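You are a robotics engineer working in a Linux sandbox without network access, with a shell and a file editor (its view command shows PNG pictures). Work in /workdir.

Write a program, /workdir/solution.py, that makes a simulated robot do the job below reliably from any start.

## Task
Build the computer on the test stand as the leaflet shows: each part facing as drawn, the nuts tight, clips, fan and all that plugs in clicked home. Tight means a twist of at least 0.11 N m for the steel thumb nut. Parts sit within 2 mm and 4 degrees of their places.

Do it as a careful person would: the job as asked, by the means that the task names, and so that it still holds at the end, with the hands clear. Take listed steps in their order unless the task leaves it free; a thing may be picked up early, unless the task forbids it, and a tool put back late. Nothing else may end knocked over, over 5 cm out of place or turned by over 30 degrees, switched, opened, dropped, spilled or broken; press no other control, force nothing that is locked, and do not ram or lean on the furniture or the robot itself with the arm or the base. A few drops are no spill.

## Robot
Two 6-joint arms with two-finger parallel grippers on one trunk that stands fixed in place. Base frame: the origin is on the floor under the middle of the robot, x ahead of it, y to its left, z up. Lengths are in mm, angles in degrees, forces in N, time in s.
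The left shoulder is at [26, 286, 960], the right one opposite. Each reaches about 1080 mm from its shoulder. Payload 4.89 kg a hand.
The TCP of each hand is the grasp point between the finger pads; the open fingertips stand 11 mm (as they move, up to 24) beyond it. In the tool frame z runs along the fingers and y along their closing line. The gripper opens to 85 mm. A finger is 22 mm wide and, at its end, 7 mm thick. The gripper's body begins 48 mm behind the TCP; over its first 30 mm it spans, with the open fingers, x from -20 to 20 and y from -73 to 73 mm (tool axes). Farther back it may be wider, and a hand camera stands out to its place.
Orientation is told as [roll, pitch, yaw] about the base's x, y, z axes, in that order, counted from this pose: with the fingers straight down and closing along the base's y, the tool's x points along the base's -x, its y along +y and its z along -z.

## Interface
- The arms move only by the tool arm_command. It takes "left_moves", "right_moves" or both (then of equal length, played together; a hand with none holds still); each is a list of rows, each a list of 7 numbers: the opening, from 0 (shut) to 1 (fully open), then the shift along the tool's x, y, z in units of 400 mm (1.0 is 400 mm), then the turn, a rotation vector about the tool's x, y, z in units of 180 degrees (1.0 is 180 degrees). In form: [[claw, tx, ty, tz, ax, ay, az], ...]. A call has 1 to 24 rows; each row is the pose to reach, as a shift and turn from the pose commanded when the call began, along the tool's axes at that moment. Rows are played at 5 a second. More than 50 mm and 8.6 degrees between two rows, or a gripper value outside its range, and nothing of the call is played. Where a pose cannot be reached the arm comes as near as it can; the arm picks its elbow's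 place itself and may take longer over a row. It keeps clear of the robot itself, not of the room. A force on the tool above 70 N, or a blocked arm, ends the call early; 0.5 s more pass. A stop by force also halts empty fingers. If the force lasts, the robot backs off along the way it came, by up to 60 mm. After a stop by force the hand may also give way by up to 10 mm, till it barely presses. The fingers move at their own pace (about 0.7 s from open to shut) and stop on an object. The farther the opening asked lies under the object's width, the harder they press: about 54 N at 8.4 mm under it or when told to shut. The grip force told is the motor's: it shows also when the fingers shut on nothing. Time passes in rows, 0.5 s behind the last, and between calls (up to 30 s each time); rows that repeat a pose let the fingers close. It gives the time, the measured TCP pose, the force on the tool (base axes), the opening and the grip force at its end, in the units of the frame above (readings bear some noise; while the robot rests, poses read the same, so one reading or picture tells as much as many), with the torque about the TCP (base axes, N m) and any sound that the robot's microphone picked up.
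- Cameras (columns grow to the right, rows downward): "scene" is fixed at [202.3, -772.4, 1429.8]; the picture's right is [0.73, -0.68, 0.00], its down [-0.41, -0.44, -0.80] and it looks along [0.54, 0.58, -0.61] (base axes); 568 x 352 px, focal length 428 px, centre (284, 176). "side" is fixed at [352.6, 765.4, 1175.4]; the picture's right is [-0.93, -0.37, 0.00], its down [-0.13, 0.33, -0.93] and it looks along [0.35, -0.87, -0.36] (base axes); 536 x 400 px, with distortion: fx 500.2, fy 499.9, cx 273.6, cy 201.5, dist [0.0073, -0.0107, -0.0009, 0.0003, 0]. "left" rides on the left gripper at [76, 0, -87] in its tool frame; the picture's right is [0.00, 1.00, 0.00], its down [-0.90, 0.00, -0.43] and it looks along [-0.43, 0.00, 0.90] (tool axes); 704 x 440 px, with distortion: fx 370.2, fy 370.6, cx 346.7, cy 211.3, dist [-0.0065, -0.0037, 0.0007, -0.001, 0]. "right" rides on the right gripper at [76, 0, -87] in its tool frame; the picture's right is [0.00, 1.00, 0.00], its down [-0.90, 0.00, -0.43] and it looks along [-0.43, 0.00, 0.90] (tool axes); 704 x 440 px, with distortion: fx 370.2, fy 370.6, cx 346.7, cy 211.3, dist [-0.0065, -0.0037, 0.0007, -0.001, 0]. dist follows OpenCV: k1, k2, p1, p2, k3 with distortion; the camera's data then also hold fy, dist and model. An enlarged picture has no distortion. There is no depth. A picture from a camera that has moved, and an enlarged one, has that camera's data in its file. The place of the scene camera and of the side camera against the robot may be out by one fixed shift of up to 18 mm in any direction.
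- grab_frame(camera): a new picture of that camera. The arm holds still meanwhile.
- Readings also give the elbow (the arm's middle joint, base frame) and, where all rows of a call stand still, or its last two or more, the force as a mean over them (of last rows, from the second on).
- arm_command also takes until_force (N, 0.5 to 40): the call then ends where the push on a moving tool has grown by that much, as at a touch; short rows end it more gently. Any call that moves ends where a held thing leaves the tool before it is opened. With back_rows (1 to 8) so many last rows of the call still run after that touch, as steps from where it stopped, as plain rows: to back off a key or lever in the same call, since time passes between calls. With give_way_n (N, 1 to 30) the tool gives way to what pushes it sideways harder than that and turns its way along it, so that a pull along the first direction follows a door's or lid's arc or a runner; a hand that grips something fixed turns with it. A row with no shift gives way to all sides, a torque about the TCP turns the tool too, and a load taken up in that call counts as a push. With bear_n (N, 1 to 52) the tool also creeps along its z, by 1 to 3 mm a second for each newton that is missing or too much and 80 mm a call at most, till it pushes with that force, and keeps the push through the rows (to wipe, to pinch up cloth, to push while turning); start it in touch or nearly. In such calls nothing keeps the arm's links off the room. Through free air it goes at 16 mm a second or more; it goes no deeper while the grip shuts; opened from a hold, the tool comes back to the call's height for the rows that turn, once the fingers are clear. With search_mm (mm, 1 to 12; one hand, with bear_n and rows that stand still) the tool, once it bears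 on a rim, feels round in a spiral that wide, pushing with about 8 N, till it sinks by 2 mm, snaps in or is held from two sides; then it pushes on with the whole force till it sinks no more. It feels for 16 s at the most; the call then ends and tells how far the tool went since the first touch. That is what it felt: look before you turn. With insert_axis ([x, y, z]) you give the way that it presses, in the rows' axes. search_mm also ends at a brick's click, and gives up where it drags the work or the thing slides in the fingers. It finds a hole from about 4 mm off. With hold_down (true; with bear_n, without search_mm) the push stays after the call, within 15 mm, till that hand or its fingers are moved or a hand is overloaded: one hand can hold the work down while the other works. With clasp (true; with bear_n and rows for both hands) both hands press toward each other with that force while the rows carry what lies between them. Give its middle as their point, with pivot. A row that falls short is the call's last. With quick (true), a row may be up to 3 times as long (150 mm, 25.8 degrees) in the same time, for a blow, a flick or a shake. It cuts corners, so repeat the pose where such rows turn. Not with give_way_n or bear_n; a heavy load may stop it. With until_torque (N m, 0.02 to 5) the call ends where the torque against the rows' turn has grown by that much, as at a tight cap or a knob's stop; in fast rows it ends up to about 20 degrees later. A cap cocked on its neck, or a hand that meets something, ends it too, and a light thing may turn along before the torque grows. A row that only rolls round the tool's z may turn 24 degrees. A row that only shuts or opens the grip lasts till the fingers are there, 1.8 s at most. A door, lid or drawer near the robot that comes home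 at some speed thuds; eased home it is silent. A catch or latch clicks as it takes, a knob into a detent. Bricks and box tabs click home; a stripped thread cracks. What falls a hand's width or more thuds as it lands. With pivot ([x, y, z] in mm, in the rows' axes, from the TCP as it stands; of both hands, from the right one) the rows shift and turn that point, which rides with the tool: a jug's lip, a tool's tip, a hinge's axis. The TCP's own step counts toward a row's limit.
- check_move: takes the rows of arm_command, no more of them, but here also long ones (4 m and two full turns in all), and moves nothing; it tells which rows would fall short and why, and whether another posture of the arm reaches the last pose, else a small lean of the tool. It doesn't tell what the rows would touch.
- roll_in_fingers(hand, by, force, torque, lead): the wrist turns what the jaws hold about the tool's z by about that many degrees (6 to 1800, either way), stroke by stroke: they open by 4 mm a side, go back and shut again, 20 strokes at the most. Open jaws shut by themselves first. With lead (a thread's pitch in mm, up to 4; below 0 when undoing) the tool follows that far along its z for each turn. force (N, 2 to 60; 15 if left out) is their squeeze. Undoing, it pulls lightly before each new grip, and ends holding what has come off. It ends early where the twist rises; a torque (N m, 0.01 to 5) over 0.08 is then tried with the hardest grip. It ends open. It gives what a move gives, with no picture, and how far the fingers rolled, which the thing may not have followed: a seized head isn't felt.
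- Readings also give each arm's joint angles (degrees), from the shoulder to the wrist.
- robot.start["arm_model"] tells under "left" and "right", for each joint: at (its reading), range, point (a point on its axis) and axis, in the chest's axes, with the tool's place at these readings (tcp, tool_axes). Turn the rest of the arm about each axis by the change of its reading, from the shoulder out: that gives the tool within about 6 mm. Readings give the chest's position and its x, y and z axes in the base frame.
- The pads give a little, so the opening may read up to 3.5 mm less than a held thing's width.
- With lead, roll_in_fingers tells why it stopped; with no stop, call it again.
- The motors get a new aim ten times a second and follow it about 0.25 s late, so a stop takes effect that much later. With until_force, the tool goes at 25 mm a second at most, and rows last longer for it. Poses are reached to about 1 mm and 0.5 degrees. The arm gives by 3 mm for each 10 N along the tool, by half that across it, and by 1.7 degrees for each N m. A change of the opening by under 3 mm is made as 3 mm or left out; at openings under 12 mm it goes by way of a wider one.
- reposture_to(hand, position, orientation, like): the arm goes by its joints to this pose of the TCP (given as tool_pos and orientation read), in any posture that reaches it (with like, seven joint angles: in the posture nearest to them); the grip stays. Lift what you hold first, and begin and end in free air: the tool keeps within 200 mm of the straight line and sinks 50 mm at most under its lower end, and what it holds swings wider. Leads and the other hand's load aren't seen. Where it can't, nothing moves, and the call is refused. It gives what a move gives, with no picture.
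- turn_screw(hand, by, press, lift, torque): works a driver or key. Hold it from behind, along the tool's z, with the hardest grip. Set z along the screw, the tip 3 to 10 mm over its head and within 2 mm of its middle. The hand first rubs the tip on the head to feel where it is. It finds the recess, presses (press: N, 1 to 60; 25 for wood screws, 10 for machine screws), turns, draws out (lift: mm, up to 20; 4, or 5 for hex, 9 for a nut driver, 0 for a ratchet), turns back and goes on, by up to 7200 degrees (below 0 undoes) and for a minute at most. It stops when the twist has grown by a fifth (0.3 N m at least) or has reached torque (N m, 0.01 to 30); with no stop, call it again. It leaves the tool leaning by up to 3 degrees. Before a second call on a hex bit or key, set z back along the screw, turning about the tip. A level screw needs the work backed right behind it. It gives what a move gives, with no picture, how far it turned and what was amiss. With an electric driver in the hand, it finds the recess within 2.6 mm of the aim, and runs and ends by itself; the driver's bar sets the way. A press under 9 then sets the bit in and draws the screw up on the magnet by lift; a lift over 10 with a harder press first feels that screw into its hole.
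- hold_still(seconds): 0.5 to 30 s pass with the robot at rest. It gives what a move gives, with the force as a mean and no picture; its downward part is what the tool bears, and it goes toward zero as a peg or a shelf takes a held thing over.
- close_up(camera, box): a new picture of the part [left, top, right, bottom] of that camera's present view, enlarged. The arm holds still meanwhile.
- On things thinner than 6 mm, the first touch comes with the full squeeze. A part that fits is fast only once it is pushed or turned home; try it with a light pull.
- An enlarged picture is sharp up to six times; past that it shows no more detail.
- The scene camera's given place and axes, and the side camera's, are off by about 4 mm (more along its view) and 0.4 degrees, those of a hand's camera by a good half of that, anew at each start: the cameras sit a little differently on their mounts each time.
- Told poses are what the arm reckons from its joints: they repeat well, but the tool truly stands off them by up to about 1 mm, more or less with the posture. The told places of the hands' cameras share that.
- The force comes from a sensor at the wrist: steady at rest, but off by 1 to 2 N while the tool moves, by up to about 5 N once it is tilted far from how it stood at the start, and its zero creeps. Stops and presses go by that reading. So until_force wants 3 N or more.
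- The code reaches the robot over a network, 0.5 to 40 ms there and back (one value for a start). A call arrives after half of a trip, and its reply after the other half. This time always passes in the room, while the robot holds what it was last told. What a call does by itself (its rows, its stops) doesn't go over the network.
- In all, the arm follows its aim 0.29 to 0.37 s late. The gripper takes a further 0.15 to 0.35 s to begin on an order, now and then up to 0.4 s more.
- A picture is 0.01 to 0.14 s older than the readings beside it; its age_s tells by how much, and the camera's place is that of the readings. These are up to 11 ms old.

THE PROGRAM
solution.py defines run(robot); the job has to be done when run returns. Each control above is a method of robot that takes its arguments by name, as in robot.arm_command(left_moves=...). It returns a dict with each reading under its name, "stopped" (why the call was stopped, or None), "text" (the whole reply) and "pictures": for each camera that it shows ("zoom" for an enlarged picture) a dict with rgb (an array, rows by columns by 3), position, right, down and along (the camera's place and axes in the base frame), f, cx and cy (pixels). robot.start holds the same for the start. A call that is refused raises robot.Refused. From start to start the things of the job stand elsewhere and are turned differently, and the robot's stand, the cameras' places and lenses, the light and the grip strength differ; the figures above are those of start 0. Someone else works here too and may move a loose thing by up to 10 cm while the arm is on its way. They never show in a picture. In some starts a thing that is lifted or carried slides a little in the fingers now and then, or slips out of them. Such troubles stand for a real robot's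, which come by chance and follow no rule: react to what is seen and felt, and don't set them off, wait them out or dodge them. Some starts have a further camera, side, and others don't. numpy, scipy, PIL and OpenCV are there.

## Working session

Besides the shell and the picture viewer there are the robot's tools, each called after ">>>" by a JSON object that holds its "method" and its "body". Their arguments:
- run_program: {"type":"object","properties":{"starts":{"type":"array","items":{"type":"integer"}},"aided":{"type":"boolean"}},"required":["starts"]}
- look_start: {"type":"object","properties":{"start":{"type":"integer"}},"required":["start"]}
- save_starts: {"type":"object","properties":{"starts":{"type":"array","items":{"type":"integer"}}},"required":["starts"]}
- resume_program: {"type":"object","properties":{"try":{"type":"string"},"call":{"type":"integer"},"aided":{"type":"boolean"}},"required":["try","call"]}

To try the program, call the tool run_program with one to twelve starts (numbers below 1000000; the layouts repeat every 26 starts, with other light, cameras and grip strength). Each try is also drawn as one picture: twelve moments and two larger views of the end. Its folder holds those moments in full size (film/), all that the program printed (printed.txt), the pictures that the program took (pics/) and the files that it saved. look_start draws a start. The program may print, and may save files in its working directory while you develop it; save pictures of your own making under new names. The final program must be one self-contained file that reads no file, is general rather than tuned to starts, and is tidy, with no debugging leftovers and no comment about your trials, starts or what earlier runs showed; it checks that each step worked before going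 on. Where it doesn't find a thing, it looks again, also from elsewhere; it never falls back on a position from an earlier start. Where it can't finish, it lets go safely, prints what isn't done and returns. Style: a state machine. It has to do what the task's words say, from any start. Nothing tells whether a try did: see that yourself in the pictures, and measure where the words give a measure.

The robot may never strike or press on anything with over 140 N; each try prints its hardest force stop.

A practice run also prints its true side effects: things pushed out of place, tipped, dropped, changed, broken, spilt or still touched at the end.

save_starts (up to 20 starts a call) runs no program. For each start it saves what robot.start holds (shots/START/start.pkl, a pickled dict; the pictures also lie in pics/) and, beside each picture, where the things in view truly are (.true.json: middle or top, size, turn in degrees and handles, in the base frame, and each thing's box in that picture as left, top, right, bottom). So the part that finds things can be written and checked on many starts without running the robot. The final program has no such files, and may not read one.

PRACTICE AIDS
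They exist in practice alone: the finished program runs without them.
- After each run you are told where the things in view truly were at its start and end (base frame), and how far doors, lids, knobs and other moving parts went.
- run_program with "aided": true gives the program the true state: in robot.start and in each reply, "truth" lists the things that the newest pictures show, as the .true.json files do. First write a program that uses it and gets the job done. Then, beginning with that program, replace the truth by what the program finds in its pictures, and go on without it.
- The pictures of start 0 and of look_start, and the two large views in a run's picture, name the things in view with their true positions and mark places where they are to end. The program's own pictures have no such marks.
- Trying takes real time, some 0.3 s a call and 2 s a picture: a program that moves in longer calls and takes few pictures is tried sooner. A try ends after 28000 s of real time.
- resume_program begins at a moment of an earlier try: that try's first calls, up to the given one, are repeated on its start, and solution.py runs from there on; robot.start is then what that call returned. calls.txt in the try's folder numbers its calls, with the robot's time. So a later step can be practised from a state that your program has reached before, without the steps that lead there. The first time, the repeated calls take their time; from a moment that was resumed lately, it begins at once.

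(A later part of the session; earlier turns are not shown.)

```bash
cd /workdir; cat src/i_scene.py
```

```text
# ----------------------------------------------------------------------------
# The scene: what is where.
# ----------------------------------------------------------------------------

# Boxes in the stand's frame: the benches, the wall, the leaflet's prop, and the neighbours' work on either side.
KEEP_OUT = [((-2000, 2000), (-262, 600), (-740, 0)), ((-2000, 2000), (322, 600), (0, 1200)),
            ((-215, 205), (160, 330), (0, 55)), ((-215, 205), (215, 330), (0, 150)),
            ((-1200, -535), (-230, 330), (0, 55)), ((-1200, -600), (120, 330), (0, 280)),
            ((-1250, -690), (-190, 330), (0, 420)), ((575, 1200), (-330, 100), (0, 45))]
BENCH_AREA = ((-530, 580), (-275, 300))
FREE_BENCH = ((-452, 462), (-240, 280), (0, 0))
SPOT_YAWS = 12
USUAL_BENCH_HEIGHT = 740.0
SURE, LIKELY, POSSIBLE = 0.42, 0.28, 0.2
# The share of its edges that close views confirm of a thing that is really there.
CRISP = 0.46


class Thing:
    """A thing that was found; seat is its place once it is fitted, and stuck tells that no hand got at it."""

    def __init__(self, kind, placed, score=1.0):
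        self.kind, self.pose, self.score = kind, placed, score
        self.seat, self.held, self.exact, self.stuck = None, False, False, False
        self.failed_grasps = []

    @property
    def centre(self):
        return apply(self.pose, self.kind.shape.centre)

    @property
    def body(self):
        return self.kind.shape, self.pose

    @property
    def loose(self):
        return bool(self.kind.grips) and self.seat is None and not self.held

    @property
    def movable(self):
        return self.loose and not self.stuck

    def boxes(self):
        return Boxes.at(self.kind.shape.hull, self.pose)


class Scene:
    """All that is known to be on the bench or in a hand, and the places at which a sighting proved false."""

    def __init__(self, stand):
        self.stand, self.leaflet = Thing(STAND, stand), Thing(LEAFLET, stand @ LEAFLET_BY_STAND)
        self.things = [self.stand, self.leaflet]
        self.false_sightings = []

    @property
    def level(self):
        return self.stand.pose[2, 3]

    def local(self, points):
        return apply(inverse(self.stand.pose), points)

    def of_kind(self, kind):
        return [thing for thing in self.things if thing.kind is kind]

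    def missing(self, kind, score=0.0):
        """How many of a kind are not known with at least that score."""
        return kind.count - sum(thing.score >= score for thing in self.of_kind(kind))

    def near(self, point, gap, but=None):
        """The things, not in a hand, that may come within a gap of a point."""
        return [thing for thing in self.things
                if thing is not but and not thing.held and length(thing.centre - point) < gap + thing.kind.shape.radius]

    def obstacles(self, but=()):
        return Boxes.joined([Boxes.at(KEEP_OUT, self.stand.pose)] + [t.boxes() for t in self.things if t not in but and not t.held])

    def occluders(self, kind, placed, but=None):
        return [thing.body for thing in self.near(apply(placed, kind.shape.centre), kind.shape.radius + 15, but)]

    def plausible(self, kind, placed, but=None):
        """Whether a pose is on the bench or on something, and sunk neither into it nor into another thing."""
        centre = apply(placed, kind.shape.centre)
        lowest = apply(placed, kind.shape.vertices)[:, 2].min() - self.level
        if not (self.on_bench(centre) and -5 < lowest < 85):
            return False
        near = self.near(centre, kind.shape.radius + 10, but)
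        boxes = Boxes.at(kind.shape.hull, placed, 0)
        if lowest > 23 and all(thing is self.leaflet or boxes.gaps(thing.boxes(), 9)[0] >= 9 for thing in near):
            return False
        on_leaflet = apply(inverse(self.leaflet.pose), centre)
        if abs(on_leaflet[0]) < 205 and on_leaflet[2] < 1:
            return False
        points = apply(placed, kind.shape.inside) + 2.5 * EZ * bool(kind.grips)
        rivals = [thing for thing in near if kind in FIXTURES or thing.kind not in FIXTURES + [PEDESTAL]]
        return all(thing.kind.shape.holds(apply(inverse(thing.pose), points)).mean() < 0.15 for thing in rivals)

    def loose_in(self, boxes, but=None):
        """The loose things that reach into boxes, the highest first."""
        return sorted((thing for thing in self.things if thing.movable and thing is not but and thing.boxes().gaps(boxes, 1)[0] < 0),
                      key=lambda thing: -thing.centre[2])

    def lying_on(self, thing):
        """The loose thing that would be lifted along with this one, if any."""
        def overlap(lifted, still):
            return -Boxes.at(lifted.kind.shape.hull, shifted(lifted.pose, EZ * vec(4, 9, 16)[:, None]), 0).gaps(still.boxes(), 1)[0]

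        near = [other for other in self.near(thing.centre, thing.kind.shape.radius, thing) if other.movable]
        return next((other for other in near if overlap(thing, other) > max(1.5, overlap(other, thing) + 0.5)), None)

    def free_spots(self, thing, up, shoulders):
        """Poses, in rounds of SPOT_YAWS, in which a thing can lie with a direction of its own up, and their costs.

        Spots cost more where only one arm reaches them, and near the bench's edge for what may roll.
        """
        attitude = thing.kind.shape.resting(up)
        places, costs = self._places_on_rest(thing) if thing.kind is BOARD else self._free_places(thing, attitude)
        costs += sum(np.maximum(length((places - shoulder)[:, :2]) - 860, 0) / 12 for shoulder in shoulders)
        if thing.kind.turns == ROUND and abs(up[2]) < 0.5:
            costs += np.maximum(FREE_BENCH[1][0] + 50 - self.local(places)[:, 1], 0) / 8
        best = []
        for k in np.argsort(costs)[:np.isfinite(costs).sum()]:
            if len(best) < 50 and np.sum(length(places[best] - places[k]) < 70) < (50 if thing.kind is BOARD else 8):
                best.append(k)
        spots = pose(places[best, None], self.stand.pose[:3, :3] @ yaws(SPOT_YAWS)) @ attitude
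        spots, costs = spots.reshape(-1, 4, 4), np.repeat(costs[best], SPOT_YAWS)
        if thing.kind is BOARD:
            around = [Boxes.at(KEEP_OUT[1:], self.stand.pose)] + [t.boxes() for t in self.things if t.kind not in (BOARD, REST)]
            gaps = Boxes.at(BOARD.shape.hull[:2], spots).gaps(Boxes.joined(around), 6)
            costs += np.where(gaps > 1, 6 / np.maximum(gaps, 1), np.inf)
        return spots, costs

    def _places_on_rest(self, board):
        """Points on the board's rest, which is under where the board has lain unless it was seen, and their costs."""
        middle = next((rest.centre for rest in self.of_kind(REST)), board.centre)
        shifts = np.array([(x, y, 0) for x in range(-45, 46, 15) for y in range(-45, 46, 15)])
        return middle * (1, 1, 0) + (self.level + REST.shape.high[2]) * EZ + shifts, length(shifts) / 25

    def _free_places(self, thing, attitude):
        """Points on the bench, the rack and the block, and their costs by the room that they leave round a thing."""
        radius = length(apply(attitude, thing.kind.shape.vertices)[:, :2]).max()
        places, rooms = [], []
        for ground in [None] + [holder for holder in self.things if holder.kind in (RACK, BLOCK)]:
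            xs, ys, (_, top) = ground.kind.shape.spans[0] if ground else FREE_BENCH
            axes = [np.linspace(low + 0.8 * radius + 6, high - 0.8 * radius - 6, int((high - low) / 15)) for low, high in (xs, ys)]
            grid = apply((ground or self.stand).pose, list(itertools.product(*axes, [top])))
            around = [Boxes.at(KEEP_OUT[1:], self.stand.pose)] + [t.boxes() for t in self.things if t not in (thing, ground)]
            if ground and radius < 20:
                around.append(Boxes.at(ground.kind.shape.spans[1:], ground.pose))
            if not ground or 1.6 * radius + 12 < min(np.ptp(xs), np.ptp(ys)):
                places.append(grid)
                rooms.append(Boxes.at([((0, 0), (0, 0), (-top, 60))], pose(grid)).gaps(Boxes.joined(around), radius + 32) - radius)
        places, rooms = np.concatenate(places), np.concatenate(rooms)
        costs = 80 / np.maximum(rooms, 1) + length(places - self.stand.pose[:3, 3]) / 200 + 20 * (length((places - thing.centre)[:, :2]) < 50)
        return places, np.where(rooms > 3, costs, np.inf)

    def meeting_places(self):
        """Points at which two hands may meet, and their costs: low over the bench and far from its edge is best."""
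        places = np.array(list(itertools.product((-400, -290, -190, 0, 190, 290, 400), (-330, -195, -135, -70), (75, 125, 190))))
        costs = places[:, 2] / 60 + (np.maximum(-places[:, 1] - 110, 0) / 70) ** 2 + (places[:, 0] == 0)
        return apply(self.stand.pose, places), costs

    def covered(self, point, view):
        """Whether a view shows known parts round a point: they hide it, or their colours are what is seen there."""
        pixels, distances = view.project(point + 4.5 * direction(np.arange(0, 360, 60)))
        depth, owner, colour, normal = trace([thing.body for thing in self.near(point, 10) if thing.kind.grips], view, pixels)
        explained = colour_match(view.sample(pixels), expected_features(colour, normal)) > 0.55
        return np.mean((owner >= 0) & (explained | (depth < distances - 3))) > 0.6

    def on_bench(self, points):
        x, y, _ = np.moveaxis(self.local(points), -1, 0)
        return (BENCH_AREA[0][0] < x) & (x < BENCH_AREA[0][1]) & (BENCH_AREA[1][0] < y) & (y < BENCH_AREA[1][1])

    def shows(self, view, points):
        """Which points are on the bench and not hidden from a view by the leaflet."""
        eye, ends = (apply(inverse(self.leaflet.pose), place) for place in (view.position, points))
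        crossing = eye + (ends - eye) * eye[2] / (eye[2] - ends[..., 2:])
        hidden = (eye[2] * ends[..., 2] < 0) & (np.abs(crossing[..., 0]) < 208) & (crossing[..., 1] > 10)
        return self.on_bench(points) & ~hidden

    def _candidates(self, kinds, sights, all_ups):
        """Template matches on the bench and, for what may have fallen, on the mainboard."""
        found = candidates(kinds, sights, all_ups, self.shows)
        for board in self.of_kind(BOARD) * all_ups:
            radius = BOARD.shape.radius
            raised = [(view, apply(board.pose, 2 * EZ), radius) for view, middle, reach in sights if length(middle - board.centre) < reach + radius]
            on_board = candidates([kind for kind in kinds if kind in PARTS[1:]], raised, True,
                                  lambda view, points: np.all(np.abs(apply(inverse(board.pose), points)) < BOARD.shape.high + 5, -1))
            found = {kind: matches + on_board.get(kind, []) for kind, matches in found.items()}
        return found

    def discover(self, sights, kinds, all_ups=False):
        """Look in the sights for the things of these kinds that are not known for sure."""
        views, kinds = [view for view, _, _ in sights], [kind for kind in kinds if self.missing(kind, SURE) > 0]
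        for kind, matches in self._candidates(kinds, sights, all_ups).items():
            wanted, apart = self.missing(kind, SURE), max(0.3 * kind.shape.radius, 9)
            known = [thing.centre for thing in self.of_kind(kind) if thing.score >= SURE and not thing.held]
            known += [place for false_kind, place in self.false_sightings if false_kind is kind]
            found, tried = [thing for thing in self.of_kind(kind) if thing.score < SURE], []
            self.things = [thing for thing in self.things if thing not in found]
            matches.sort(key=lambda match: -match[0] * kind.likelihood(match[1])
                         * (0.4 if self.covered(apply(match[1], kind.shape.centre), match[2]) else 1))
            for _, start, view in matches:
                centre = apply(start, kind.shape.centre)
                sure = [thing.centre for thing in found if thing.score >= SURE]
                if len(sure) >= wanted or len(tried) >= 3 * wanted + (16 if all_ups else 6):
                    break
                if any(length((centre - place)[:2]) < apart for place in known + sure):
                    continue
                if any(shift < 4 and turn < 15 for shift, turn in (distance(start, other) for other in tried)):
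                    continue
                tried.append(start)
                chosen = [view] + best_views([v for v in views if v is not view], centre, 2 + 2 * (kind.cell > 2))
                score, placed = refine(kind, start, chosen, self.occluders(kind, start), 2.5 * kind.cell + 2)
                score *= 0.6 if kind.cell == 1 and self.covered(centre, view) else 1
                if score > POSSIBLE and self.plausible(kind, placed):
                    found.append(Thing(kind, nut_way_round(placed, EZ) if kind is NUT else placed, score))
            for thing in sorted(found, key=lambda thing: -thing.score):
                if self.missing(kind) > 0 and self.plausible(kind, thing.pose):
                    self.things.append(thing)

    def relocate(self, thing, views, least):
        """Fit a loose thing exactly to close views.  Tells whether it is there, with at least that share of its edges."""
        kind, others = thing.kind, self.occluders(thing.kind, thing.pose, thing)

        def fitted(start, reach, thorough):
            score, placed = refine(kind, start, views, others, reach, thorough)
            return score * self.plausible(kind, placed, thing), placed

        best = fitted(thing.pose, 7, True)
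        if best[0] < 0.55:
            ground = thing.centre * (1, 1, 0) + EZ * max(apply(thing.pose, kind.shape.vertices)[:, 2].min(), self.level)
            matches = candidates([kind], [(view, ground, 12 + 0.5 * kind.shape.radius) for view in views], True)[kind]
            starts = [start for _, start, _ in matches[:4]] + [shifted(thing.pose, rise * EZ) for rise in (7, -7)]
            starts += look_alikes(kind, best[1])
            starts += [shifted(best[1], way * (2 + 2 * kind.cell) * axis) for axis in best[1][:3, :3].T for way in (1, -1)]
            starts += [spun(kind, best[1], rot(axis, lean)) for axis in (EX, EY, EZ) for lean in (18, -18) if abs(best[1][2, :3] @ axis) < 0.8]
            tries = [fitted(start, 2.5 * kind.cell + 2, False) for start in starts]
            for _, start in sorted(tries, key=lambda result: -result[0])[:2]:
                best = max(best, fitted(start, 2, True), key=lambda result: result[0])
        score, placed = best
        edges = kind.faint * edge_quality(kind.shape, placed, views, others, budget=200, tolerance=0.5)[0]
        if score < POSSIBLE or edges < least:
            return False
        thing.score, thing.exact = max(score, SURE) if edges >= CRISP else LIKELY, True
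        if kind is NUT:
            placed = nut_way_round(placed, thing.pose[:3, 2] + 0.1 * EZ)
        thing.pose = clip_way_round(placed, views) if kind is CLIP else placed
        return True

    def unstick(self):
        """Something has been taken away, so each thing deserves a new try."""
        for thing in self.things:
            thing.stuck = False

    def nearest_loose(self, thing):
        """The loose thing that lies nearest to a thing, if it is within a hand's width."""
        gaps = {other: other.boxes().gaps(thing.boxes(), 40)[0] for other in self.things if other.movable and other is not thing}
        return min((other for other in gaps if gaps[other] < 40), key=gaps.get, default=None)

    def find_pedestal(self, sights):
        """The processor's pedestal is under it if that lies high with nothing else to bear it; else it shows."""
        for processor in self.of_kind(PROCESSOR):
            under = pose(processor.centre * (1, 1, 0) + self.level * EZ, rot(EZ, heading(processor.pose[:3, 0])))
            if processor.pose[2, 3] > self.level + 8 and self.plausible(PEDESTAL, under, processor):
                self.things.append(Thing(PEDESTAL, under))
        self.discover(sights, [PEDESTAL])

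    def fit_leaflet(self, views):
        start = self.stand.pose @ LEAFLET_BY_STAND
        prior = start, stiffness((15, 5, 0.3), (0.3, 0.2, 2), self.stand.pose)
        self.leaflet.pose = fit_shape(LEAFLET.shape, start, views, 16, prior, budget=100, finest=2).pose


def find_stand(views):
    """The stand's pose in pictures from high above, or None."""
    sights = [(view, view.on_level(view.centre, USUAL_BENCH_HEIGHT), 420) for view in views]
    results = []
    for _, start, view in candidates([STAND], sights)[STAND][:5]:
        chosen = [view] + best_views([v for v in views if v is not view], start[:3, 3], 2)
        placed = fit_shape(STAND.shape, start, chosen, 16, (start, stiffness(30, (0.3, 0.3, 10))), budget=200, finest=3).pose
        results.append((judge(STAND, placed, chosen, ()), placed))
    score, placed = max(results, key=lambda result: result[0], default=(0, None))
    return placed if score > POSSIBLE else None


def bench_gain(views, stand=None):
    """The gains that make the commonest greyish colour, round the stand if that is known, the bench's grey."""
    places = [(x, y, 0) for x in range(-400, 400, 12) for y in range(-240, 110, 12) if x < -135 or y < -125]
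    colours = []
    for view in views:
        pixels = np.mgrid[:view.width:9, :view.height:9].reshape(2, -1).T if stand is None else view.project(apply(stand, places))[0]
        pixels = pixels[view.holds(pixels) & ~view.behind_fingers(pixels)].astype(int)
        colours.append(cv2.blur(view.rgb, (5, 5))[pixels[:, 1], pixels[:, 0]])
    colours = np.concatenate(colours).astype(float)
    colours = colours[::1 + len(colours) // 800]
    features = colour_features(colours) * (0.4, 1, 1)
    alike = length(features[:, None] - features) < 0.05
    greyish = length(features[:, 1:]) < 0.3
    return np.float32(BENCH / np.median(colours[alike[(alike.sum(1) * greyish).argmax()]], axis=0))
```

```bash
cd /workdir; cat src/h_detect.py
```

```text
# ----------------------------------------------------------------------------
# Finding things: templates are tried on the view from above, and the best places are fitted.
# ----------------------------------------------------------------------------

EDGE_BINS = 8
UNSEEN = 0.45


class Template:
    """What a kind shows from above with one side up: patches of colour and edges, as probe points."""

    def __init__(self, kind, up):
        shape, size = kind.shape, 110
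        self.rest = shape.resting(up)
        grain = shape.radius / 50
        above = View(np.zeros((size, size, 3), np.uint8), 5000 / grain, (54.5, 54.5), pose(EZ * 5000, np.diag([1, -1, -1])), 1.0)
        pixels = np.indices((size, size), float).reshape(2, -1).T
        depth, owner, colours, _ = trace([(shape, self.rest)], above, pixels)
        points = above.position + above.rays(pixels) * np.where(owner == 0, depth, 5000)[:, None]
        broad, thin = [], []
        for colour in np.unique(colours[owner == 0], axis=0):
            mask = np.all(colours == colour, axis=1).reshape(size, size)
            cells = mask.sum() * (grain / kind.cell) ** 2
            patch = np.random.default_rng(0).permutation(points[mask.ravel()])[:int(np.clip(math.sqrt(cells), 4, 16))]
            if cells > 10:
                width = 2 * (ndimage.distance_transform_edt(mask).max() - 0.5) * grain
                (broad if width > 1.4 * kind.cell else thin).append((tuple(colour), patch, cells))
        telling = max(broad + thin, key=lambda patch: length(colour_features(patch[0])[1:]))
        mostly_broad = sum(cells for _, _, cells in broad) > 2.3 * sum(cells for _, _, cells in thin)
        self.patches = broad + [patch for patch in thin if patch is telling or not mostly_broad]
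        edges = EdgeSamples(shape, self.rest, above, 0.1)
        chosen = np.searchsorted(np.cumsum(edges.clear) / edges.clear.sum(), (np.arange(32) + 0.5) / 32)
        self.edge_headings = np.degrees(np.arctan2(-edges.across[chosen, 1], edges.across[chosen, 0]))
        self.probes = np.concatenate([patch for _, patch, _ in self.patches] + [edges.points[chosen]])
        self.sizes = np.array([len(patch) for _, patch, _ in self.patches] + [len(chosen)])
        self.radius = float(length(points[owner == 0, :2]).max())
        turns = kind.turns if abs(up[2]) > 0.99 else 1
        count = 1 if turns == ROUND else math.ceil(2 * math.pi * self.radius / turns / (1.6 * kind.cell))
        self.yaws = np.arange(count) * 360.0 / turns / count


@functools.lru_cache(maxsize=None)
def template_of(kind, up):
    return Template(kind, vec(*up))


class TopView:
    """A view laid on a level plane round a point, with maps of where each colour and each edge direction shows."""

    def __init__(self, view, middle, radius, rim, cell, shows):
        self.view, self.cell, self.level = view, cell, middle[2]
        self.size = 2 * int((1.1 * (radius + rim) + 10) / cell) + 1
        self.corner = middle[:2] - cell * (self.size // 2)
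        rows, columns = np.indices((self.size, self.size))
        self.places = self.corner + cell * np.stack([columns, rows], -1)
        points = np.dstack([self.places, np.full(rows.shape, self.level)])
        pixels, depth = view.project(points)
        self.seen = view.holds(pixels, 1) & (depth > 20) & ~view.behind_fingers(pixels)
        stride = int(np.clip(round(0.5 * cell * view.scale_at(middle)), 1, 4))
        self.pixels, self.features = pixels, view.sample(pixels, stride)
        self.edges = self._edge_maps(0.03 + 2 * view.grain(stride))
        self.any_edge = functools.reduce(np.maximum, self.edges) * self.seen
        self.wanted = self.seen & (length(self.places - middle[:2]) < radius) & shows(view, points)
        self._colours = {}

    def _widened(self, values):
        values = cv2.dilate(np.where(self.seen, values, UNSEEN).astype(np.float32), np.ones((3, 3)))
        return cv2.blur(values, (2, 2), anchor=(0, 0)) / 2 + cv2.blur(values, (2, 2), anchor=(1, 1)) / 2

    def _edge_maps(self, floor):
        gx, gy = (cv2.Sobel(self.features, cv2.CV_32F, *order, scale=0.25) for order in ((1, 0), (0, 1)))
        xx, xy, yy = dot(gx, gx)[..., 0], dot(gx, gy)[..., 0], dot(gy, gy)[..., 0]
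        strength = (xx + yy) / (xx + yy + (2 * floor) ** 2)
        double = np.arctan2(2 * xy, xx - yy)
        return [self._widened(strength * np.maximum(np.cos(double - np.float32(2 * np.pi * k / EDGE_BINS)), 0))
                for k in range(EDGE_BINS)]

    def colour(self, colour):
        if colour not in self._colours:
            expected = expected_features(vec(*colour), EZ).astype(np.float32)
            self._colours[colour] = self._widened(colour_match(self.features, expected) * self.view.novelty(self.pixels, colour))
        return self._colours[colour]

    def _seeds(self, template):
        """The cells round which all of a template's colours, and edges, show in about the right amounts."""
        window = (2 * int(template.radius / self.cell) + 1,) * 2
        amounts = [cv2.boxFilter(np.maximum(self.colour(colour) - UNSEEN, 0), -1, window, normalize=False) / (0.55 * cells)
                   for colour, _, cells in template.patches]
        shares = np.minimum(amounts + [cv2.blur(self.any_edge, window) / 0.25], 1)
        return self.places[(shares.prod(0) > 0.25) & self.wanted]

    def _values(self, template, seeds, probes, every=1):
        """For some of the probes, each yaw (or every second) and each seed, the value of the probe's map."""
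        eye, angles = self.view.position, template.yaws[::every]
        points = template.probes[probes]
        grow = ((eye[2] - self.level) / (eye[2] - self.level - points[:, 2]))[:, None, None]
        starts = np.rint((eye[:2] + (seeds - eye[:2]) * grow - self.corner) / self.cell)
        offsets = points[:, None, :1] * direction(angles) + points[:, None, 1:2] * direction(angles + 90)
        patch_layers = np.repeat(EDGE_BINS + np.arange(len(template.patches)), template.sizes[:-1])
        bins = np.rint((template.edge_headings[:, None] + angles) * EDGE_BINS / 180) % EDGE_BINS
        layers = np.vstack([np.tile(patch_layers[:, None], len(angles)), bins])[probes]
        steps = np.rint(offsets * grow / self.cell) @ (1, self.size, 0) + layers * self.size ** 2
        maps = np.array(self.edges + [self.colour(colour) for colour, _, _ in template.patches])
        return maps.take(steps.astype(np.intp)[:, :, None] + (starts @ (1, self.size)).astype(np.intp)[:, None], mode="clip")

    def scores(self, template, seeds):
        """How well a template matches at each seed and yaw."""
        values = self._values(template, seeds, np.arange(len(template.probes)))
        means = np.array([part.mean(0) for part in np.split(values, np.cumsum(template.sizes)[:-1])])
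        return (means[-1] * np.exp(np.average(np.log(0.05 + 0.95 * means[:-1]), 0, template.sizes[:-1]))).T

    def matches(self, template, count, witnesses=()):
        """The best places of a template, as (score, pose); witnesses are other views of the plane that have to agree."""
        seeds, some = self._seeds(template), np.arange(0, len(template.probes), 3)
        most, tops = max(80, 6000 // len(template.yaws)), (self, *witnesses)
        if len(seeds) > most:
            pieces = np.array_split(seeds, math.ceil(len(seeds) / (4 * most)))
            rough = np.concatenate([sum(top._values(template, piece, some, 2).sum(0) for top in tops).max(0) for piece in pieces])
            seeds = seeds[np.argsort(-rough)[:most]]
        if not len(seeds):
            return []
        scores = np.prod([top.scores(template, seeds) for top in tops], 0) ** (1 / len(tops))
        best, found = scores.max(1), []
        while len(found) < count and best.max() > 0.15:
            k = best.argmax()
            found.append((best[k], pose((*seeds[k], self.level), rot(EZ, template.yaws[scores[k].argmax()])) @ template.rest))
            best[length(seeds - seeds[k]) < max(0.35 * template.radius, 10)] = 0
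        return found


def candidates(kinds, sights, all_ups=False, shows=lambda view, points: True):
    """Template matches for each kind, the best first, as (score, pose, view).

    Sights are (view, middle, radius); shows tells which points are worth searching in a view.
    """
    found = {kind: [] for kind in kinds}
    for view, middle, radius in sights:
        for cell in {kind.cell for kind in kinds}:
            alike = [kind for kind in kinds if kind.cell == cell]
            top = TopView(view, middle, radius, max(kind.shape.radius for kind in alike), cell, shows)
            for kind in alike:
                for up in kind.ups + kind.other_ups * all_ups:
                    found[kind] += [(*match, view) for match in top.matches(template_of(kind, tuple(up)), 3 * kind.count)]
    return {kind: sorted(matches, key=lambda match: -match[0]) for kind, matches in found.items()}


def leaning_candidates(kind, views, middle, radius, rises, shows=lambda view, points: True):
    """The same for a thing that may lean in any way, with its lowest point at one of the rises over a middle.

    All views have to show it.
    """
    ups = []
    for axis, angle in itertools.product((EY, EX, EZ), range(0, 360, 18)):
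        up = rot(axis, angle) @ np.roll(axis, 1)
        if all(angle_between(yaws(72 if kind.turns == ROUND else kind.turns) @ up, other).min() > 8 for other in ups):
            ups.append(up)
    found = [[] for _ in ups]
    for rise in rises:
        first, *others = (TopView(view, middle + rise * EZ, radius, kind.shape.radius, kind.cell, shows) for view in views)
        for up, matches in zip(ups, found):
            matches += [(*match, first.view) for match in first.matches(template_of(kind, tuple(up)), 2, others)]
    ranked = [(score * 0.88 ** rank, placed, view) for matches in found
              for rank, (score, placed, view) in enumerate(sorted(matches, key=lambda match: -match[0]))]
    return sorted(ranked, key=lambda match: -match[0])


def best_views(views, point, count=3):
    """The views that show a point largest, and well inside the picture."""
    rated = []
    for view in views:
        pixel, depth = view.project(point)
        if depth > 20 and view.holds(pixel, 12) and not view.behind_fingers(pixel):
            rated.append((view.scale_at(point) * unit(view.position - point)[2] ** 2, view))
    return [view for _, view in sorted(rated, key=lambda item: -item[0])[:count]]


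def judge(kind, placed, views, others):
    """How well a placed thing explains the views, from 0 to about 1."""
    edges = edge_quality(kind.shape, placed, views, others, budget=200, tolerance=0.5)[0]
    return kind.faint * edges * colour_quality(kind.shape, placed, views, others)


def spun(kind, placed, spin):
    """A pose turned about the thing's middle by a rotation given in its own frame."""
    return placed @ pose(kind.shape.centre - spin @ kind.shape.centre, spin)


def look_alikes(kind, placed):
    """The other ways round that have nearly the outline of a pose."""
    spins = [rot(axis, 180) for axis in (EX, EY, EZ)[:0 if kind is NUT else 1 if kind.turns > 1 else 3]]
    return [spun(kind, placed, spin) for spin in spins + [rot(EZ, 90), rot(EZ, -90)] * (kind is PROCESSOR)]


def near_misses(kind, placed):
    """The poses that a fit may have just missed: levelled, and shifted by one fin."""
    level = spun(kind, placed, rot_between(kind.side_up(placed), placed[2, :3]))
    pitch = EX * 3.55 if kind is COOLER else EY * 4 if kind is STICK else None
    return [level] + ([] if pitch is None else [level @ pose(pitch), level @ pose(-pitch)])


def refine(kind, start, views, others, reach, thorough=False):
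    """Fit a kind to views from a rough pose, trying the other ways round, too.  Gives (score, pose)."""
    lean, budget, finest = 12 if kind.grips else 0.3, 250 if thorough else 120, 0.6 if thorough else 1.0

    def rated(placed):
        return judge(kind, placed, views, others) * kind.likelihood(placed), placed

    def fitted(placed, within):
        prior = placed, stiffness((3 * within, 3 * within, 12 if kind.grips else 1), (lean, lean, 10))
        return rated(fit_shape(kind.shape, placed, views, within, prior, others, budget=budget, finest=finest).pose)

    def best_of(results):
        return max(results, key=lambda result: result[0])

    best = fitted(start, reach)
    if best[0] > 0.08:
        rivals = sorted(map(rated, look_alikes(kind, best[1])), key=lambda result: -result[0])[:1 + thorough]
        best = best_of([best] + [fitted(placed, 2) for score, placed in rivals if score > 0.6 * best[0]])
        best = best_of([best] + [fitted(placed, 2.5) for placed in near_misses(kind, best[1]) * thorough])
    return best


def nut_way_round(placed, axis):
    """A nut's pose with its top toward an axis: its two faces look alike."""
    return placed if placed[:3, 2] @ axis >= 0 else spun(NUT, placed, rot(EY, 180))


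def hole_contrasts(placed, views):
    """For a clip's two ends, how much darker the middle is than the rim; not a number for an end that does not show."""
    ring, contrasts = direction(np.arange(0, 360, 30)), []
    for height, outward in ((0, -EZ), (34, EZ)):
        view = min(views, key=lambda v: angle_between(placed[:3, :3] @ outward, v.position - placed[:3, 3]))
        middle, rim = (np.median(view.sample(view.project(apply(placed, ring * radius + EZ * height))[0])[:, 0]) for radius in (1.3, 4.3))
        shows = angle_between(placed[:3, :3] @ outward, view.position - placed[:3, 3]) < 72
        contrasts.append(rim - middle if shows else np.nan)
    return vec(*contrasts)


def clip_way_round(placed, views):
    """A clip's pose with its hole at the end that shows one."""
    lower, upper = np.nan_to_num(hole_contrasts(placed, views), nan=0.15)
    return placed if lower >= upper else spun(CLIP, placed, rot(EX, 180))
```

```bash
cd /workdir; cat src/p_job.py src/n_crew.py
```

```text
# ----------------------------------------------------------------------------
# The job, as a state machine.
# ----------------------------------------------------------------------------

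MOST_SETBACKS = 24
MOST_INSERTIONS = 3

# Ever wider searches of the whole bench: the views' tilt and turn, and the shift of their places.
SEARCHES = [(22, 60, 50), (22, -60, -50), (38, 0, 75)]


class State(enum.Enum):
    CALIBRATE = enum.auto()
    SURVEY = enum.auto()
    CHOOSE = enum.auto()
    SEARCH = enum.auto()
    LOCATE = enum.auto()
    NUDGE = enum.auto()
    PICK = enum.auto()
    CARRY = enum.auto()
    PASS_OVER = enum.auto()
    PUT_DOWN = enum.auto()
    INSERT = enum.auto()
    PRESS = enum.auto()
    TIGHTEN = enum.auto()
    CHECK = enum.auto()
    RECOVER = enum.auto()
    FINISH = enum.auto()
    DONE = enum.auto()


class Job:
    """Goes through the leaflet's steps.  Each state is the method of its name and gives the next state."""

    def __init__(self, robot):
        self.robot = robot
        self.arms = [Arm(robot, "left"), Arm(robot, "right")]
        self.crew = self.scene = None
        self.step = 0
        self.thing = self.way = self.hint = None
        self.aside = self.clicked = self.unseated = False
        self.setbacks = self.searches = self.insertions = self.presses = 0

    def run(self, state=State.CALIBRATE):
        while state is not State.DONE:
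            try:
                state = getattr(self, state.name.lower())()
            except (Trouble, self.robot.Refused) as trouble:
                print(f"{state.name.lower()}: {trouble}")
                self.setbacks += 1
                state = State.DONE if state is State.FINISH else State.FINISH if self.setbacks > MOST_SETBACKS else State.RECOVER

    @property
    def kind(self):
        return STEPS[self.step][0]

    @property
    def base(self):
        """What the present step's part goes onto."""
        return self.scene.stand if self.kind is BOARD else self.scene.of_kind(BOARD)[0]

    @property
    def seat(self):
        return self.base.pose @ STEPS[self.step][1]

    def _found_again(self, thing):
        """Whether a close look confirms a thing; the longer the search, the less is asked.  A doubtful thing gets two grasps."""
        spent = thing.score < SURE and len(thing.failed_grasps) >= 2
        return not spent and self.crew.locate(thing, CRISP - 0.06 * self.searches)

    def _lose(self, thing, place):
        """Forget a thing that is not where it was thought to be, and look for it round a place."""
        self.scene.things.remove(thing)
        if thing.score < SURE:
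            self.scene.false_sightings.append((thing.kind, thing.centre))
        self.thing, self.hint = None, place if thing.score >= SURE or len(self.scene.false_sightings) < 5 else None
        return State.SEARCH

    def _enters_seat(self, sideways, height, turn):
        """Whether the part stands in its seat so that a push may take it home."""
        return sideways < 2.5 and turn < 10 and height < self.kind.entry

    def _unseat(self):
        """Take the part that failed in its seat for a loose thing again."""
        self.thing.seat, self.thing.exact, self.presses, self.unseated = None, False, 0, True
        raise Trouble(f"the {self.kind.name} is not in its seat")

    def calibrate(self):
        stand = look_for_stand(self.arms, vec(-40, -5, 30) + 12 * (self.setbacks % 3 - 1) * bool(self.setbacks))
        if stand is None:
            raise Trouble("the test stand is not in sight")
        self.scene = Scene(stand)
        crew = Crew(self.arms, self.scene)
        crew.calibrate_cameras()
        self.crew = crew
        return State.SURVEY

    def survey(self):
        middle = self.scene.stand.pose[:3, 3] + 10 * EZ
        sights = self.crew.survey(0, 0, 0) + self.crew.sweep([middle], 30, 0, 255)
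        self.scene.discover(sights, [BOARD] + FIXTURES + PARTS[1:])
        self.scene.discover(sights, PARTS, True)
        self.scene.find_pedestal(sights)
        return State.CHOOSE

    def choose(self):
        """Pick the thing to deal with: all parts have to be known, and the seat free, before the mainboard covers the stand."""
        if self.step == len(STEPS) or self.setbacks > MOST_SETBACKS:
            return State.FINISH
        loose = [thing for thing in self.scene.things if thing.loose]
        wanted = PARTS if self.kind is BOARD and self.searches < 2 else [self.kind]
        parts = [thing for thing in loose if thing.kind is self.kind]
        doubtful = [thing for thing in loose if thing.score < SURE and not thing.exact and thing.kind in wanted]
        if doubtful:
            self.thing = doubtful[0]
            return State.CHOOSE if self._found_again(self.thing) else self._lose(self.thing, self.thing.centre)
        if not parts or (wanted is PARTS and any(self.scene.missing(kind) for kind in PARTS)):
            return State.SEARCH
        part = min(parts, key=lambda thing: length(thing.centre - self.seat[:3, 3])
                   + 200 * (len(thing.failed_grasps) + thing.stuck + (thing.score < SURE)))
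        low, high = self.kind.shape.low - 14, self.kind.shape.high + 14
        floor = self.base.pose[2, 3] - self.seat[2, 3]
        room = Boxes.at([((low[0], high[0]), (low[1], high[1]), (floor + 1, high[2] + 40))], self.seat)
        self.thing = (self.scene.loose_in(room, part) + [part])[0]
        self.aside = self.thing is not part
        return State.LOCATE

    def search(self):
        """Look for missing things: round the last hint, else over the whole bench from ever new sides."""
        if self.hint is not None:
            place, self.hint = self.hint * (1, 1, 0) + (self.scene.level + 6) * EZ, None
            sights = self.crew.sweep([place], 18, 70, 290) + self.crew.sweep([place], 18, -70, 290)
        elif self.searches < len(SEARCHES):
            sights = self.crew.survey(*SEARCHES[self.searches])
            self.searches += 1
            self.scene.false_sightings.clear()
        else:
            print(f"no {self.kind.name} was found")
            return State.FINISH
        self.scene.discover(sights, FIXTURES + PARTS, True)
        return State.CHOOSE

    def locate(self):
        """Find the chosen thing exactly, and a way to take it up; what lies on it or too near goes aside first."""
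        thing, planner = self.thing, self.crew.planner
        if not self._found_again(thing):
            self.setbacks += thing.score >= SURE
            return self._lose(thing, thing.centre)
        lies_in_seat = thing.kind is self.kind and self._enters_seat(*self.kind.offset(thing.pose, self.seat))
        if lies_in_seat and not (self.unseated or self.kind.clicks or self.kind is NUT):
            thing.pose = thing.seat = self.seat
            self.way, self.clicked = None, False
            return State.CHECK
        cover = self.scene.lying_on(thing)
        if not cover:
            self.way = None if self.aside else planner.way_to_turn(thing) or planner.way_to_seat(thing, self.seat)
            self.way = self.way or planner.way_aside(thing)
            if self.way:
                return State.PICK if self.way.grasp else State.NUDGE
            thing.stuck = True
        self.setbacks += 1
        self.thing, self.aside = cover or self.scene.nearest_loose(thing), True
        if not self.thing or self.setbacks > MOST_SETBACKS:
            raise Trouble(f"no hand gets at the {thing.kind.name}")
        return State.LOCATE

    def nudge(self):
        self.setbacks += 1
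        self.crew.nudge(self.way, self.thing)
        self.scene.unstick()
        return State.CHOOSE

    def pick(self):
        self.crew.pick(self.way)
        self.insertions, self.unseated = 0, False
        return State.CARRY

    def carry(self):
        """Decide where the held thing goes: into its seat, to the other hand, or down on the bench."""
        arm, planner = self.crew.holder, self.crew.planner
        if self.aside or self.insertions >= MOST_INSERTIONS:
            self.way = planner.way_down(arm, arm.grasp, self.thing.pose, None if self.aside else self.seat)
        else:
            self.way = planner.way_on(arm, self.seat)
        if not self.way:
            raise Trouble(f"there is no free spot for the {self.thing.kind.name}")
        return State.INSERT if self.way.seats else State.PUT_DOWN if self.way.arm is arm else State.PASS_OVER

    def pass_over(self):
        self.insertions += 1
        self.crew.pass_over(self.way)
        self.insertions -= 1
        return State.CARRY

    def put_down(self):
        self.crew.put_down(self.way)
        self.setbacks += not self.aside
        self.scene.unstick()
        return State.CHOOSE

    def insert(self):
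        self.insertions += 1
        self.hint = self.thing.centre if self.kind is BOARD else None
        self.clicked = self.crew.insert(self.way, self.base)
        self.thing.pose = self.thing.seat = self.seat
        return State.TIGHTEN if self.kind is NUT else State.CHECK

    def press(self):
        self.presses += 1
        self.clicked = self.crew.press(self.thing, self.base)
        self.way = None
        return State.CHECK

    def tighten(self):
        self.presses += 1
        self.way = self.crew.tighten(self.thing, self.base)
        self.clicked = True
        return State.CHECK

    def check(self):
        """See that the part sits in its seat, from where the hand is and, in doubt, from two sides."""
        needs_click = (self.kind.clicks or self.kind is NUT) and not self.clicked
        for arm in (self.way.arm, None) if self.way else (None,):
            sideways, height, turn = self.crew.seat_error(self.thing, self.base, arm)
            home = sideways < 1.6 and height < (2.5 if self.clicked and self.kind.clicks else 1.2) and turn < 3
            if home:
                break
        if home and (not needs_click or (self.presses >= 2 and height < 0.5 and self.kind is not NUT)):
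            print(f"{self.kind.name} fitted")
            self.step += 1
            self.thing = None
            self.setbacks = self.searches = self.presses = 0
            self.scene.unstick()
            return State.CHOOSE if self.hint is None else State.SEARCH
        latched_askew = self.kind.clicks and self.clicked and height < 1
        if self._enters_seat(sideways, height, turn) and not latched_askew and self.presses < (6 if self.kind is NUT else 3):
            return State.TIGHTEN if self.kind is NUT else State.PRESS
        return self._unseat()

    def recover(self):
        """Get the hands clear and find out what they hold."""
        if not self.crew:
            return State.CALIBRATE
        for arm in sorted(self.arms, key=lambda arm: bool(arm.grasp)):
            arm.aim = arm.pose
            if arm.grasp:
                arm.draw_back(EZ, 10 + arm.grasp.thing.kind.entry)
            elif arm.asked < FULL_OPENING:
                arm.let_go(min(max(arm.asked, arm.opening + 6), FULL_OPENING))
        arm = self.crew.holder
        if arm and self.crew.still_holds(arm):
            return State.CARRY
        if arm:
            place, arm.grasp = apply(arm.held_pose, self.thing.kind.shape.centre), None
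            return self._lose(self.thing, place)
        if self.thing and self.thing.seat is not None:
            self.way, self.clicked = None, self.clicked and self.kind is not NUT
            return State.CHECK
        return State.CHOOSE if len(self.scene.things) > 2 else State.SURVEY

    def finish(self):
        """Lay down what is still held, take the hands clear and tell what is not done."""
        if self.step < len(STEPS):
            print("not done: " + ", ".join(kind.name for kind, _ in STEPS[self.step:]))
        arm = self.crew and self.crew.holder
        if arm:
            self.crew.lay_off(arm)
        for arm in self.arms if self.crew else ():
            self.crew.park(arm)
        return State.DONE


def run(robot):
    Job(robot).run()


# ----------------------------------------------------------------------------
# Both arms in the scene: getting about and looking.
# ----------------------------------------------------------------------------

# Changes to a wished view's tilt, azimuth and range, the smallest first.
WISH_CHANGES = sorted(itertools.product((0, 14, -14, 27, 40), (0, 20, -20, 40, -40, 65, -65, 95, -95), (0, 70, 160, 300)),
                      key=lambda change: abs(change[0]) / 14 + abs(change[1]) / 30 + change[2] / 70)
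SURVEY_PLACES = [(x, y) for k, x in enumerate(range(-450, 451, 150)) for y in (-175, -5, 165)[::1 - 2 * (k % 2)]
                 if y < 100 or abs(x) > 160]
SIGHT_RADIUS = 125.0
VIEW_GAP, VIEW_HEIGHT = 18.0, 48.0


def look_for_stand(arms, swings):
    """Draw both arms back and find the stand from high above.  Gives its rough pose, or None."""
    def swing(arm, angle):
        arm.arrive(arm.kinematics.forward(postures_between(arm.kinematics, arm.posture, home_posture(angle))), FULL_OPENING)

    views = []
    for arm in arms:
        swing(arm, HOME_SWING)
    for arm in arms:
        own = []
        for angle in swings:
            swing(arm, angle)
            own.append(arm.look())
        swing(arm, HOME_SWING)
        arm.gain[:] = 1.25 * bench_gain(own)
        views += own
    return find_stand(views)


class Lookout:
    """Moves the arms through free air, one at a time, and finds things with their cameras."""

    def __init__(self, arms, scene):
        self.arms, self.scene, self.planner = arms, scene, Planner(scene, arms)
        self.other = self.planner.other

    def nearest_arm(self, point):
        return min(self.arms, key=lambda arm: length(arm.kinematics.base - point) + 1e4 * bool(arm.grasp))

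    def _in_the_way(self, arm):
        other = self.other(arm)
        return Boxes.joined([self.scene.obstacles(), other.boxes(other.posture, other.opening, other.grasp)])

    def _fly(self, arm, goal, opening):
        rows = find_route(arm, goal, arm.opening if opening is None else opening, self._in_the_way(arm), self.scene.level)
        if rows:
            later = arm.asked if opening is None else opening
            arm.arrive(rows, np.where(np.arange(len(rows)) < len(rows) // 2, min(arm.asked, later), later))
        return bool(rows)

    def park(self, arm):
        """Send an empty hand home."""
        home = arm.kinematics.forward(home_posture())
        if not arm.grasp and distance(arm.aim, home)[0] > 20:
            self._fly(arm, home, FULL_OPENING)

    def travel(self, arm, goal, opening=None):
        """Bring a hand to a pose, with the other arm out of its way."""
        self.park(self.other(arm))
        if not self._fly(arm, goal, opening):
            raise Trouble(f"there is no clear way for the {arm.name} arm")

    def observe(self, arm, point, half, wish, targets=None, but=None):
        """A picture of a point from as near a wished (tilt, azimuth, range) as reach and a clear sight allow, or None."""
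        other = self.other(arm)
        self.park(other)
        eyes = [eye_at(point, *vec(*wish) + change) for change in WISH_CHANGES if wish[0] + change[0] < 72]
        screens = Boxes.joined([other.boxes(other.posture, other.opening)]
                               + [thing.boxes() for thing in self.scene.things if thing is not but and not thing.held])
        obstacles = Boxes.joined([self._in_the_way(arm), Boxes.at([(*BENCH_AREA, (0, VIEW_HEIGHT - VIEW_GAP))], self.scene.stand.pose)])

        @functools.cache
        def hidden(k):
            return np.mean(sight_lines(eyes[k], [point] if targets is None else targets).gaps(screens, 1) < 0)

        def roomy_viewpoints():
            for least, most in ((-1, 0.15), (0.15, 0.6), (0.6, 1)):
                for k, eye in enumerate(eyes):
                    tools = viewpoints(arm, eye, point)[:8] if least < hidden(k) <= most else []
                    if len(tools):
                        yield from tools[arm.boxes(arm.kinematics.solve(tools), FULL_OPENING).gaps(obstacles, VIEW_GAP) >= VIEW_GAP][:2]

        for tool in itertools.islice(roomy_viewpoints(), 10):
            if self._fly(arm, tool, FULL_OPENING):
                return arm.look(point, half)
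        return None

    def calibrate_cameras(self):
        """Find each camera's mount and colour balance, and with them the exact poses of stand and leaflet."""
        stand, found = self.scene.stand, []
        for arm in self.arms:
            self.park(self.other(arm))
            pad_views = []
            for opening in (70, 25):
                arm.set_opening(opening)
                pad_views.append(arm.look(apply(arm.pose, 5 * EZ), max(22, 0.42 * opening)))
            middle = stand.pose[:3, 3] + 10 * EZ
            toward = heading(arm.kinematics.base - middle)
            views = [self.observe(arm, middle, None, (32, toward + turn, 300), but=stand) for turn in (-65, 0, 65)]
            views = [view for view in views if view]
            if not views:
                raise Trouble(f"the {arm.name} camera cannot get a view of the stand")
            arm.gain[:] = bench_gain(views, stand.pose)
            for view in views:
                view.gain = arm.gain
            rough = fit_shape(STAND.shape, stand.pose, views, 30, finest=4).pose
            found.append((calibrate(arm, pad_views, views, rough, (8, 5, 3, 2, 1.2, 0.8)), views))
        ranges = [np.mean([length(view.position - middle) for view in views]) for _, views in found]
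        mean = blend(found[0][0], found[1][0], ranges[0] ** 4 / (ranges[0] ** 4 + ranges[1] ** 4))
        stand.pose = pose(mean[:3, 3], rot(EZ, heading(mean[:3, 0])))
        self.scene.fit_leaflet(found[0][1] + found[1][1])

    def sweep(self, places, tilt, turn, range_mm):
        """Pictures of places, from a side that is turned from the robot's, as sights for Scene.discover."""
        sights = []
        for place in sorted(places, key=lambda place: self.nearest_arm(place).name):
            arm = self.nearest_arm(place)
            view = self.observe(arm, place, None, (tilt, heading(arm.kinematics.base - place) + turn, range_mm), [place + 45 * EZ])
            if view:
                sights.append((view, place, SIGHT_RADIUS * range_mm / 255))
        return sights

    def survey(self, tilt, turn, shift):
        """Sights of the whole bench."""
        return self.sweep(apply(self.scene.stand.pose, [(x + shift, y, 6) for x, y in SURVEY_PLACES]), tilt, turn, 255)

    def close_views(self, thing):
        """Two enlarged pictures of a thing; a lying clip is seen from one of its ends."""
        arm, shape = self.nearest_arm(thing.centre), thing.kind.shape
        toward = arm.kinematics.base - thing.centre
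        tilt, azimuth, apart = 28, heading(toward), 55
        if thing.kind is CLIP and abs(thing.pose[2, 2]) < 0.7:
            tilt, azimuth, apart = 45, heading(thing.pose[:3, 2] * np.sign(thing.pose[:3, 2] @ toward)), 28
        corners = apply(thing.pose, shape.corners)
        targets = 0.8 * corners[np.argsort(corners[:, 2])[4:]] + 0.2 * thing.centre + 3 * EZ
        views = [self.observe(arm, thing.centre, shape.radius + 30, (tilt, azimuth + turn, 190 + 0.6 * shape.radius), targets, thing)
                 for turn in (-apart, apart)]
        return [view for view in views if view]

    def locate(self, thing, least):
        """Find a loose thing exactly, and those of its near neighbours that show well.  Tells whether it is there."""
        views = self.close_views(thing)
        if not views or not self.scene.relocate(thing, views, least):
            return False
        for other in self.scene.near(thing.centre, thing.kind.shape.radius + 15, thing):
            if other.loose and not other.exact and other.boxes().gaps(thing.boxes(), 22)[0] < 22 and len(best_views(views, other.centre)) > 1:
                self.scene.relocate(other, views, 0.6)
        return True

    def register(self, view, base, point, held=()):
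        """Correct a view's place by the stand or the board as it shows round a point.  Gives the correction."""
        radius = 75 if base.kind is BOARD else 200
        others = list(held) + [thing.body for thing in self.scene.near(point, radius, base) if thing.kind.grips]
        seen = fit_shape(base.kind.shape, base.pose, [view], 3, (base.pose, stiffness(1.5, 0.4)), others, (point, radius)).pose
        correction = base.pose @ inverse(seen)
        view.camera, view.blockers = correction @ view.camera, [(shape, correction @ placed) for shape, placed in view.blockers]
        return correction
```

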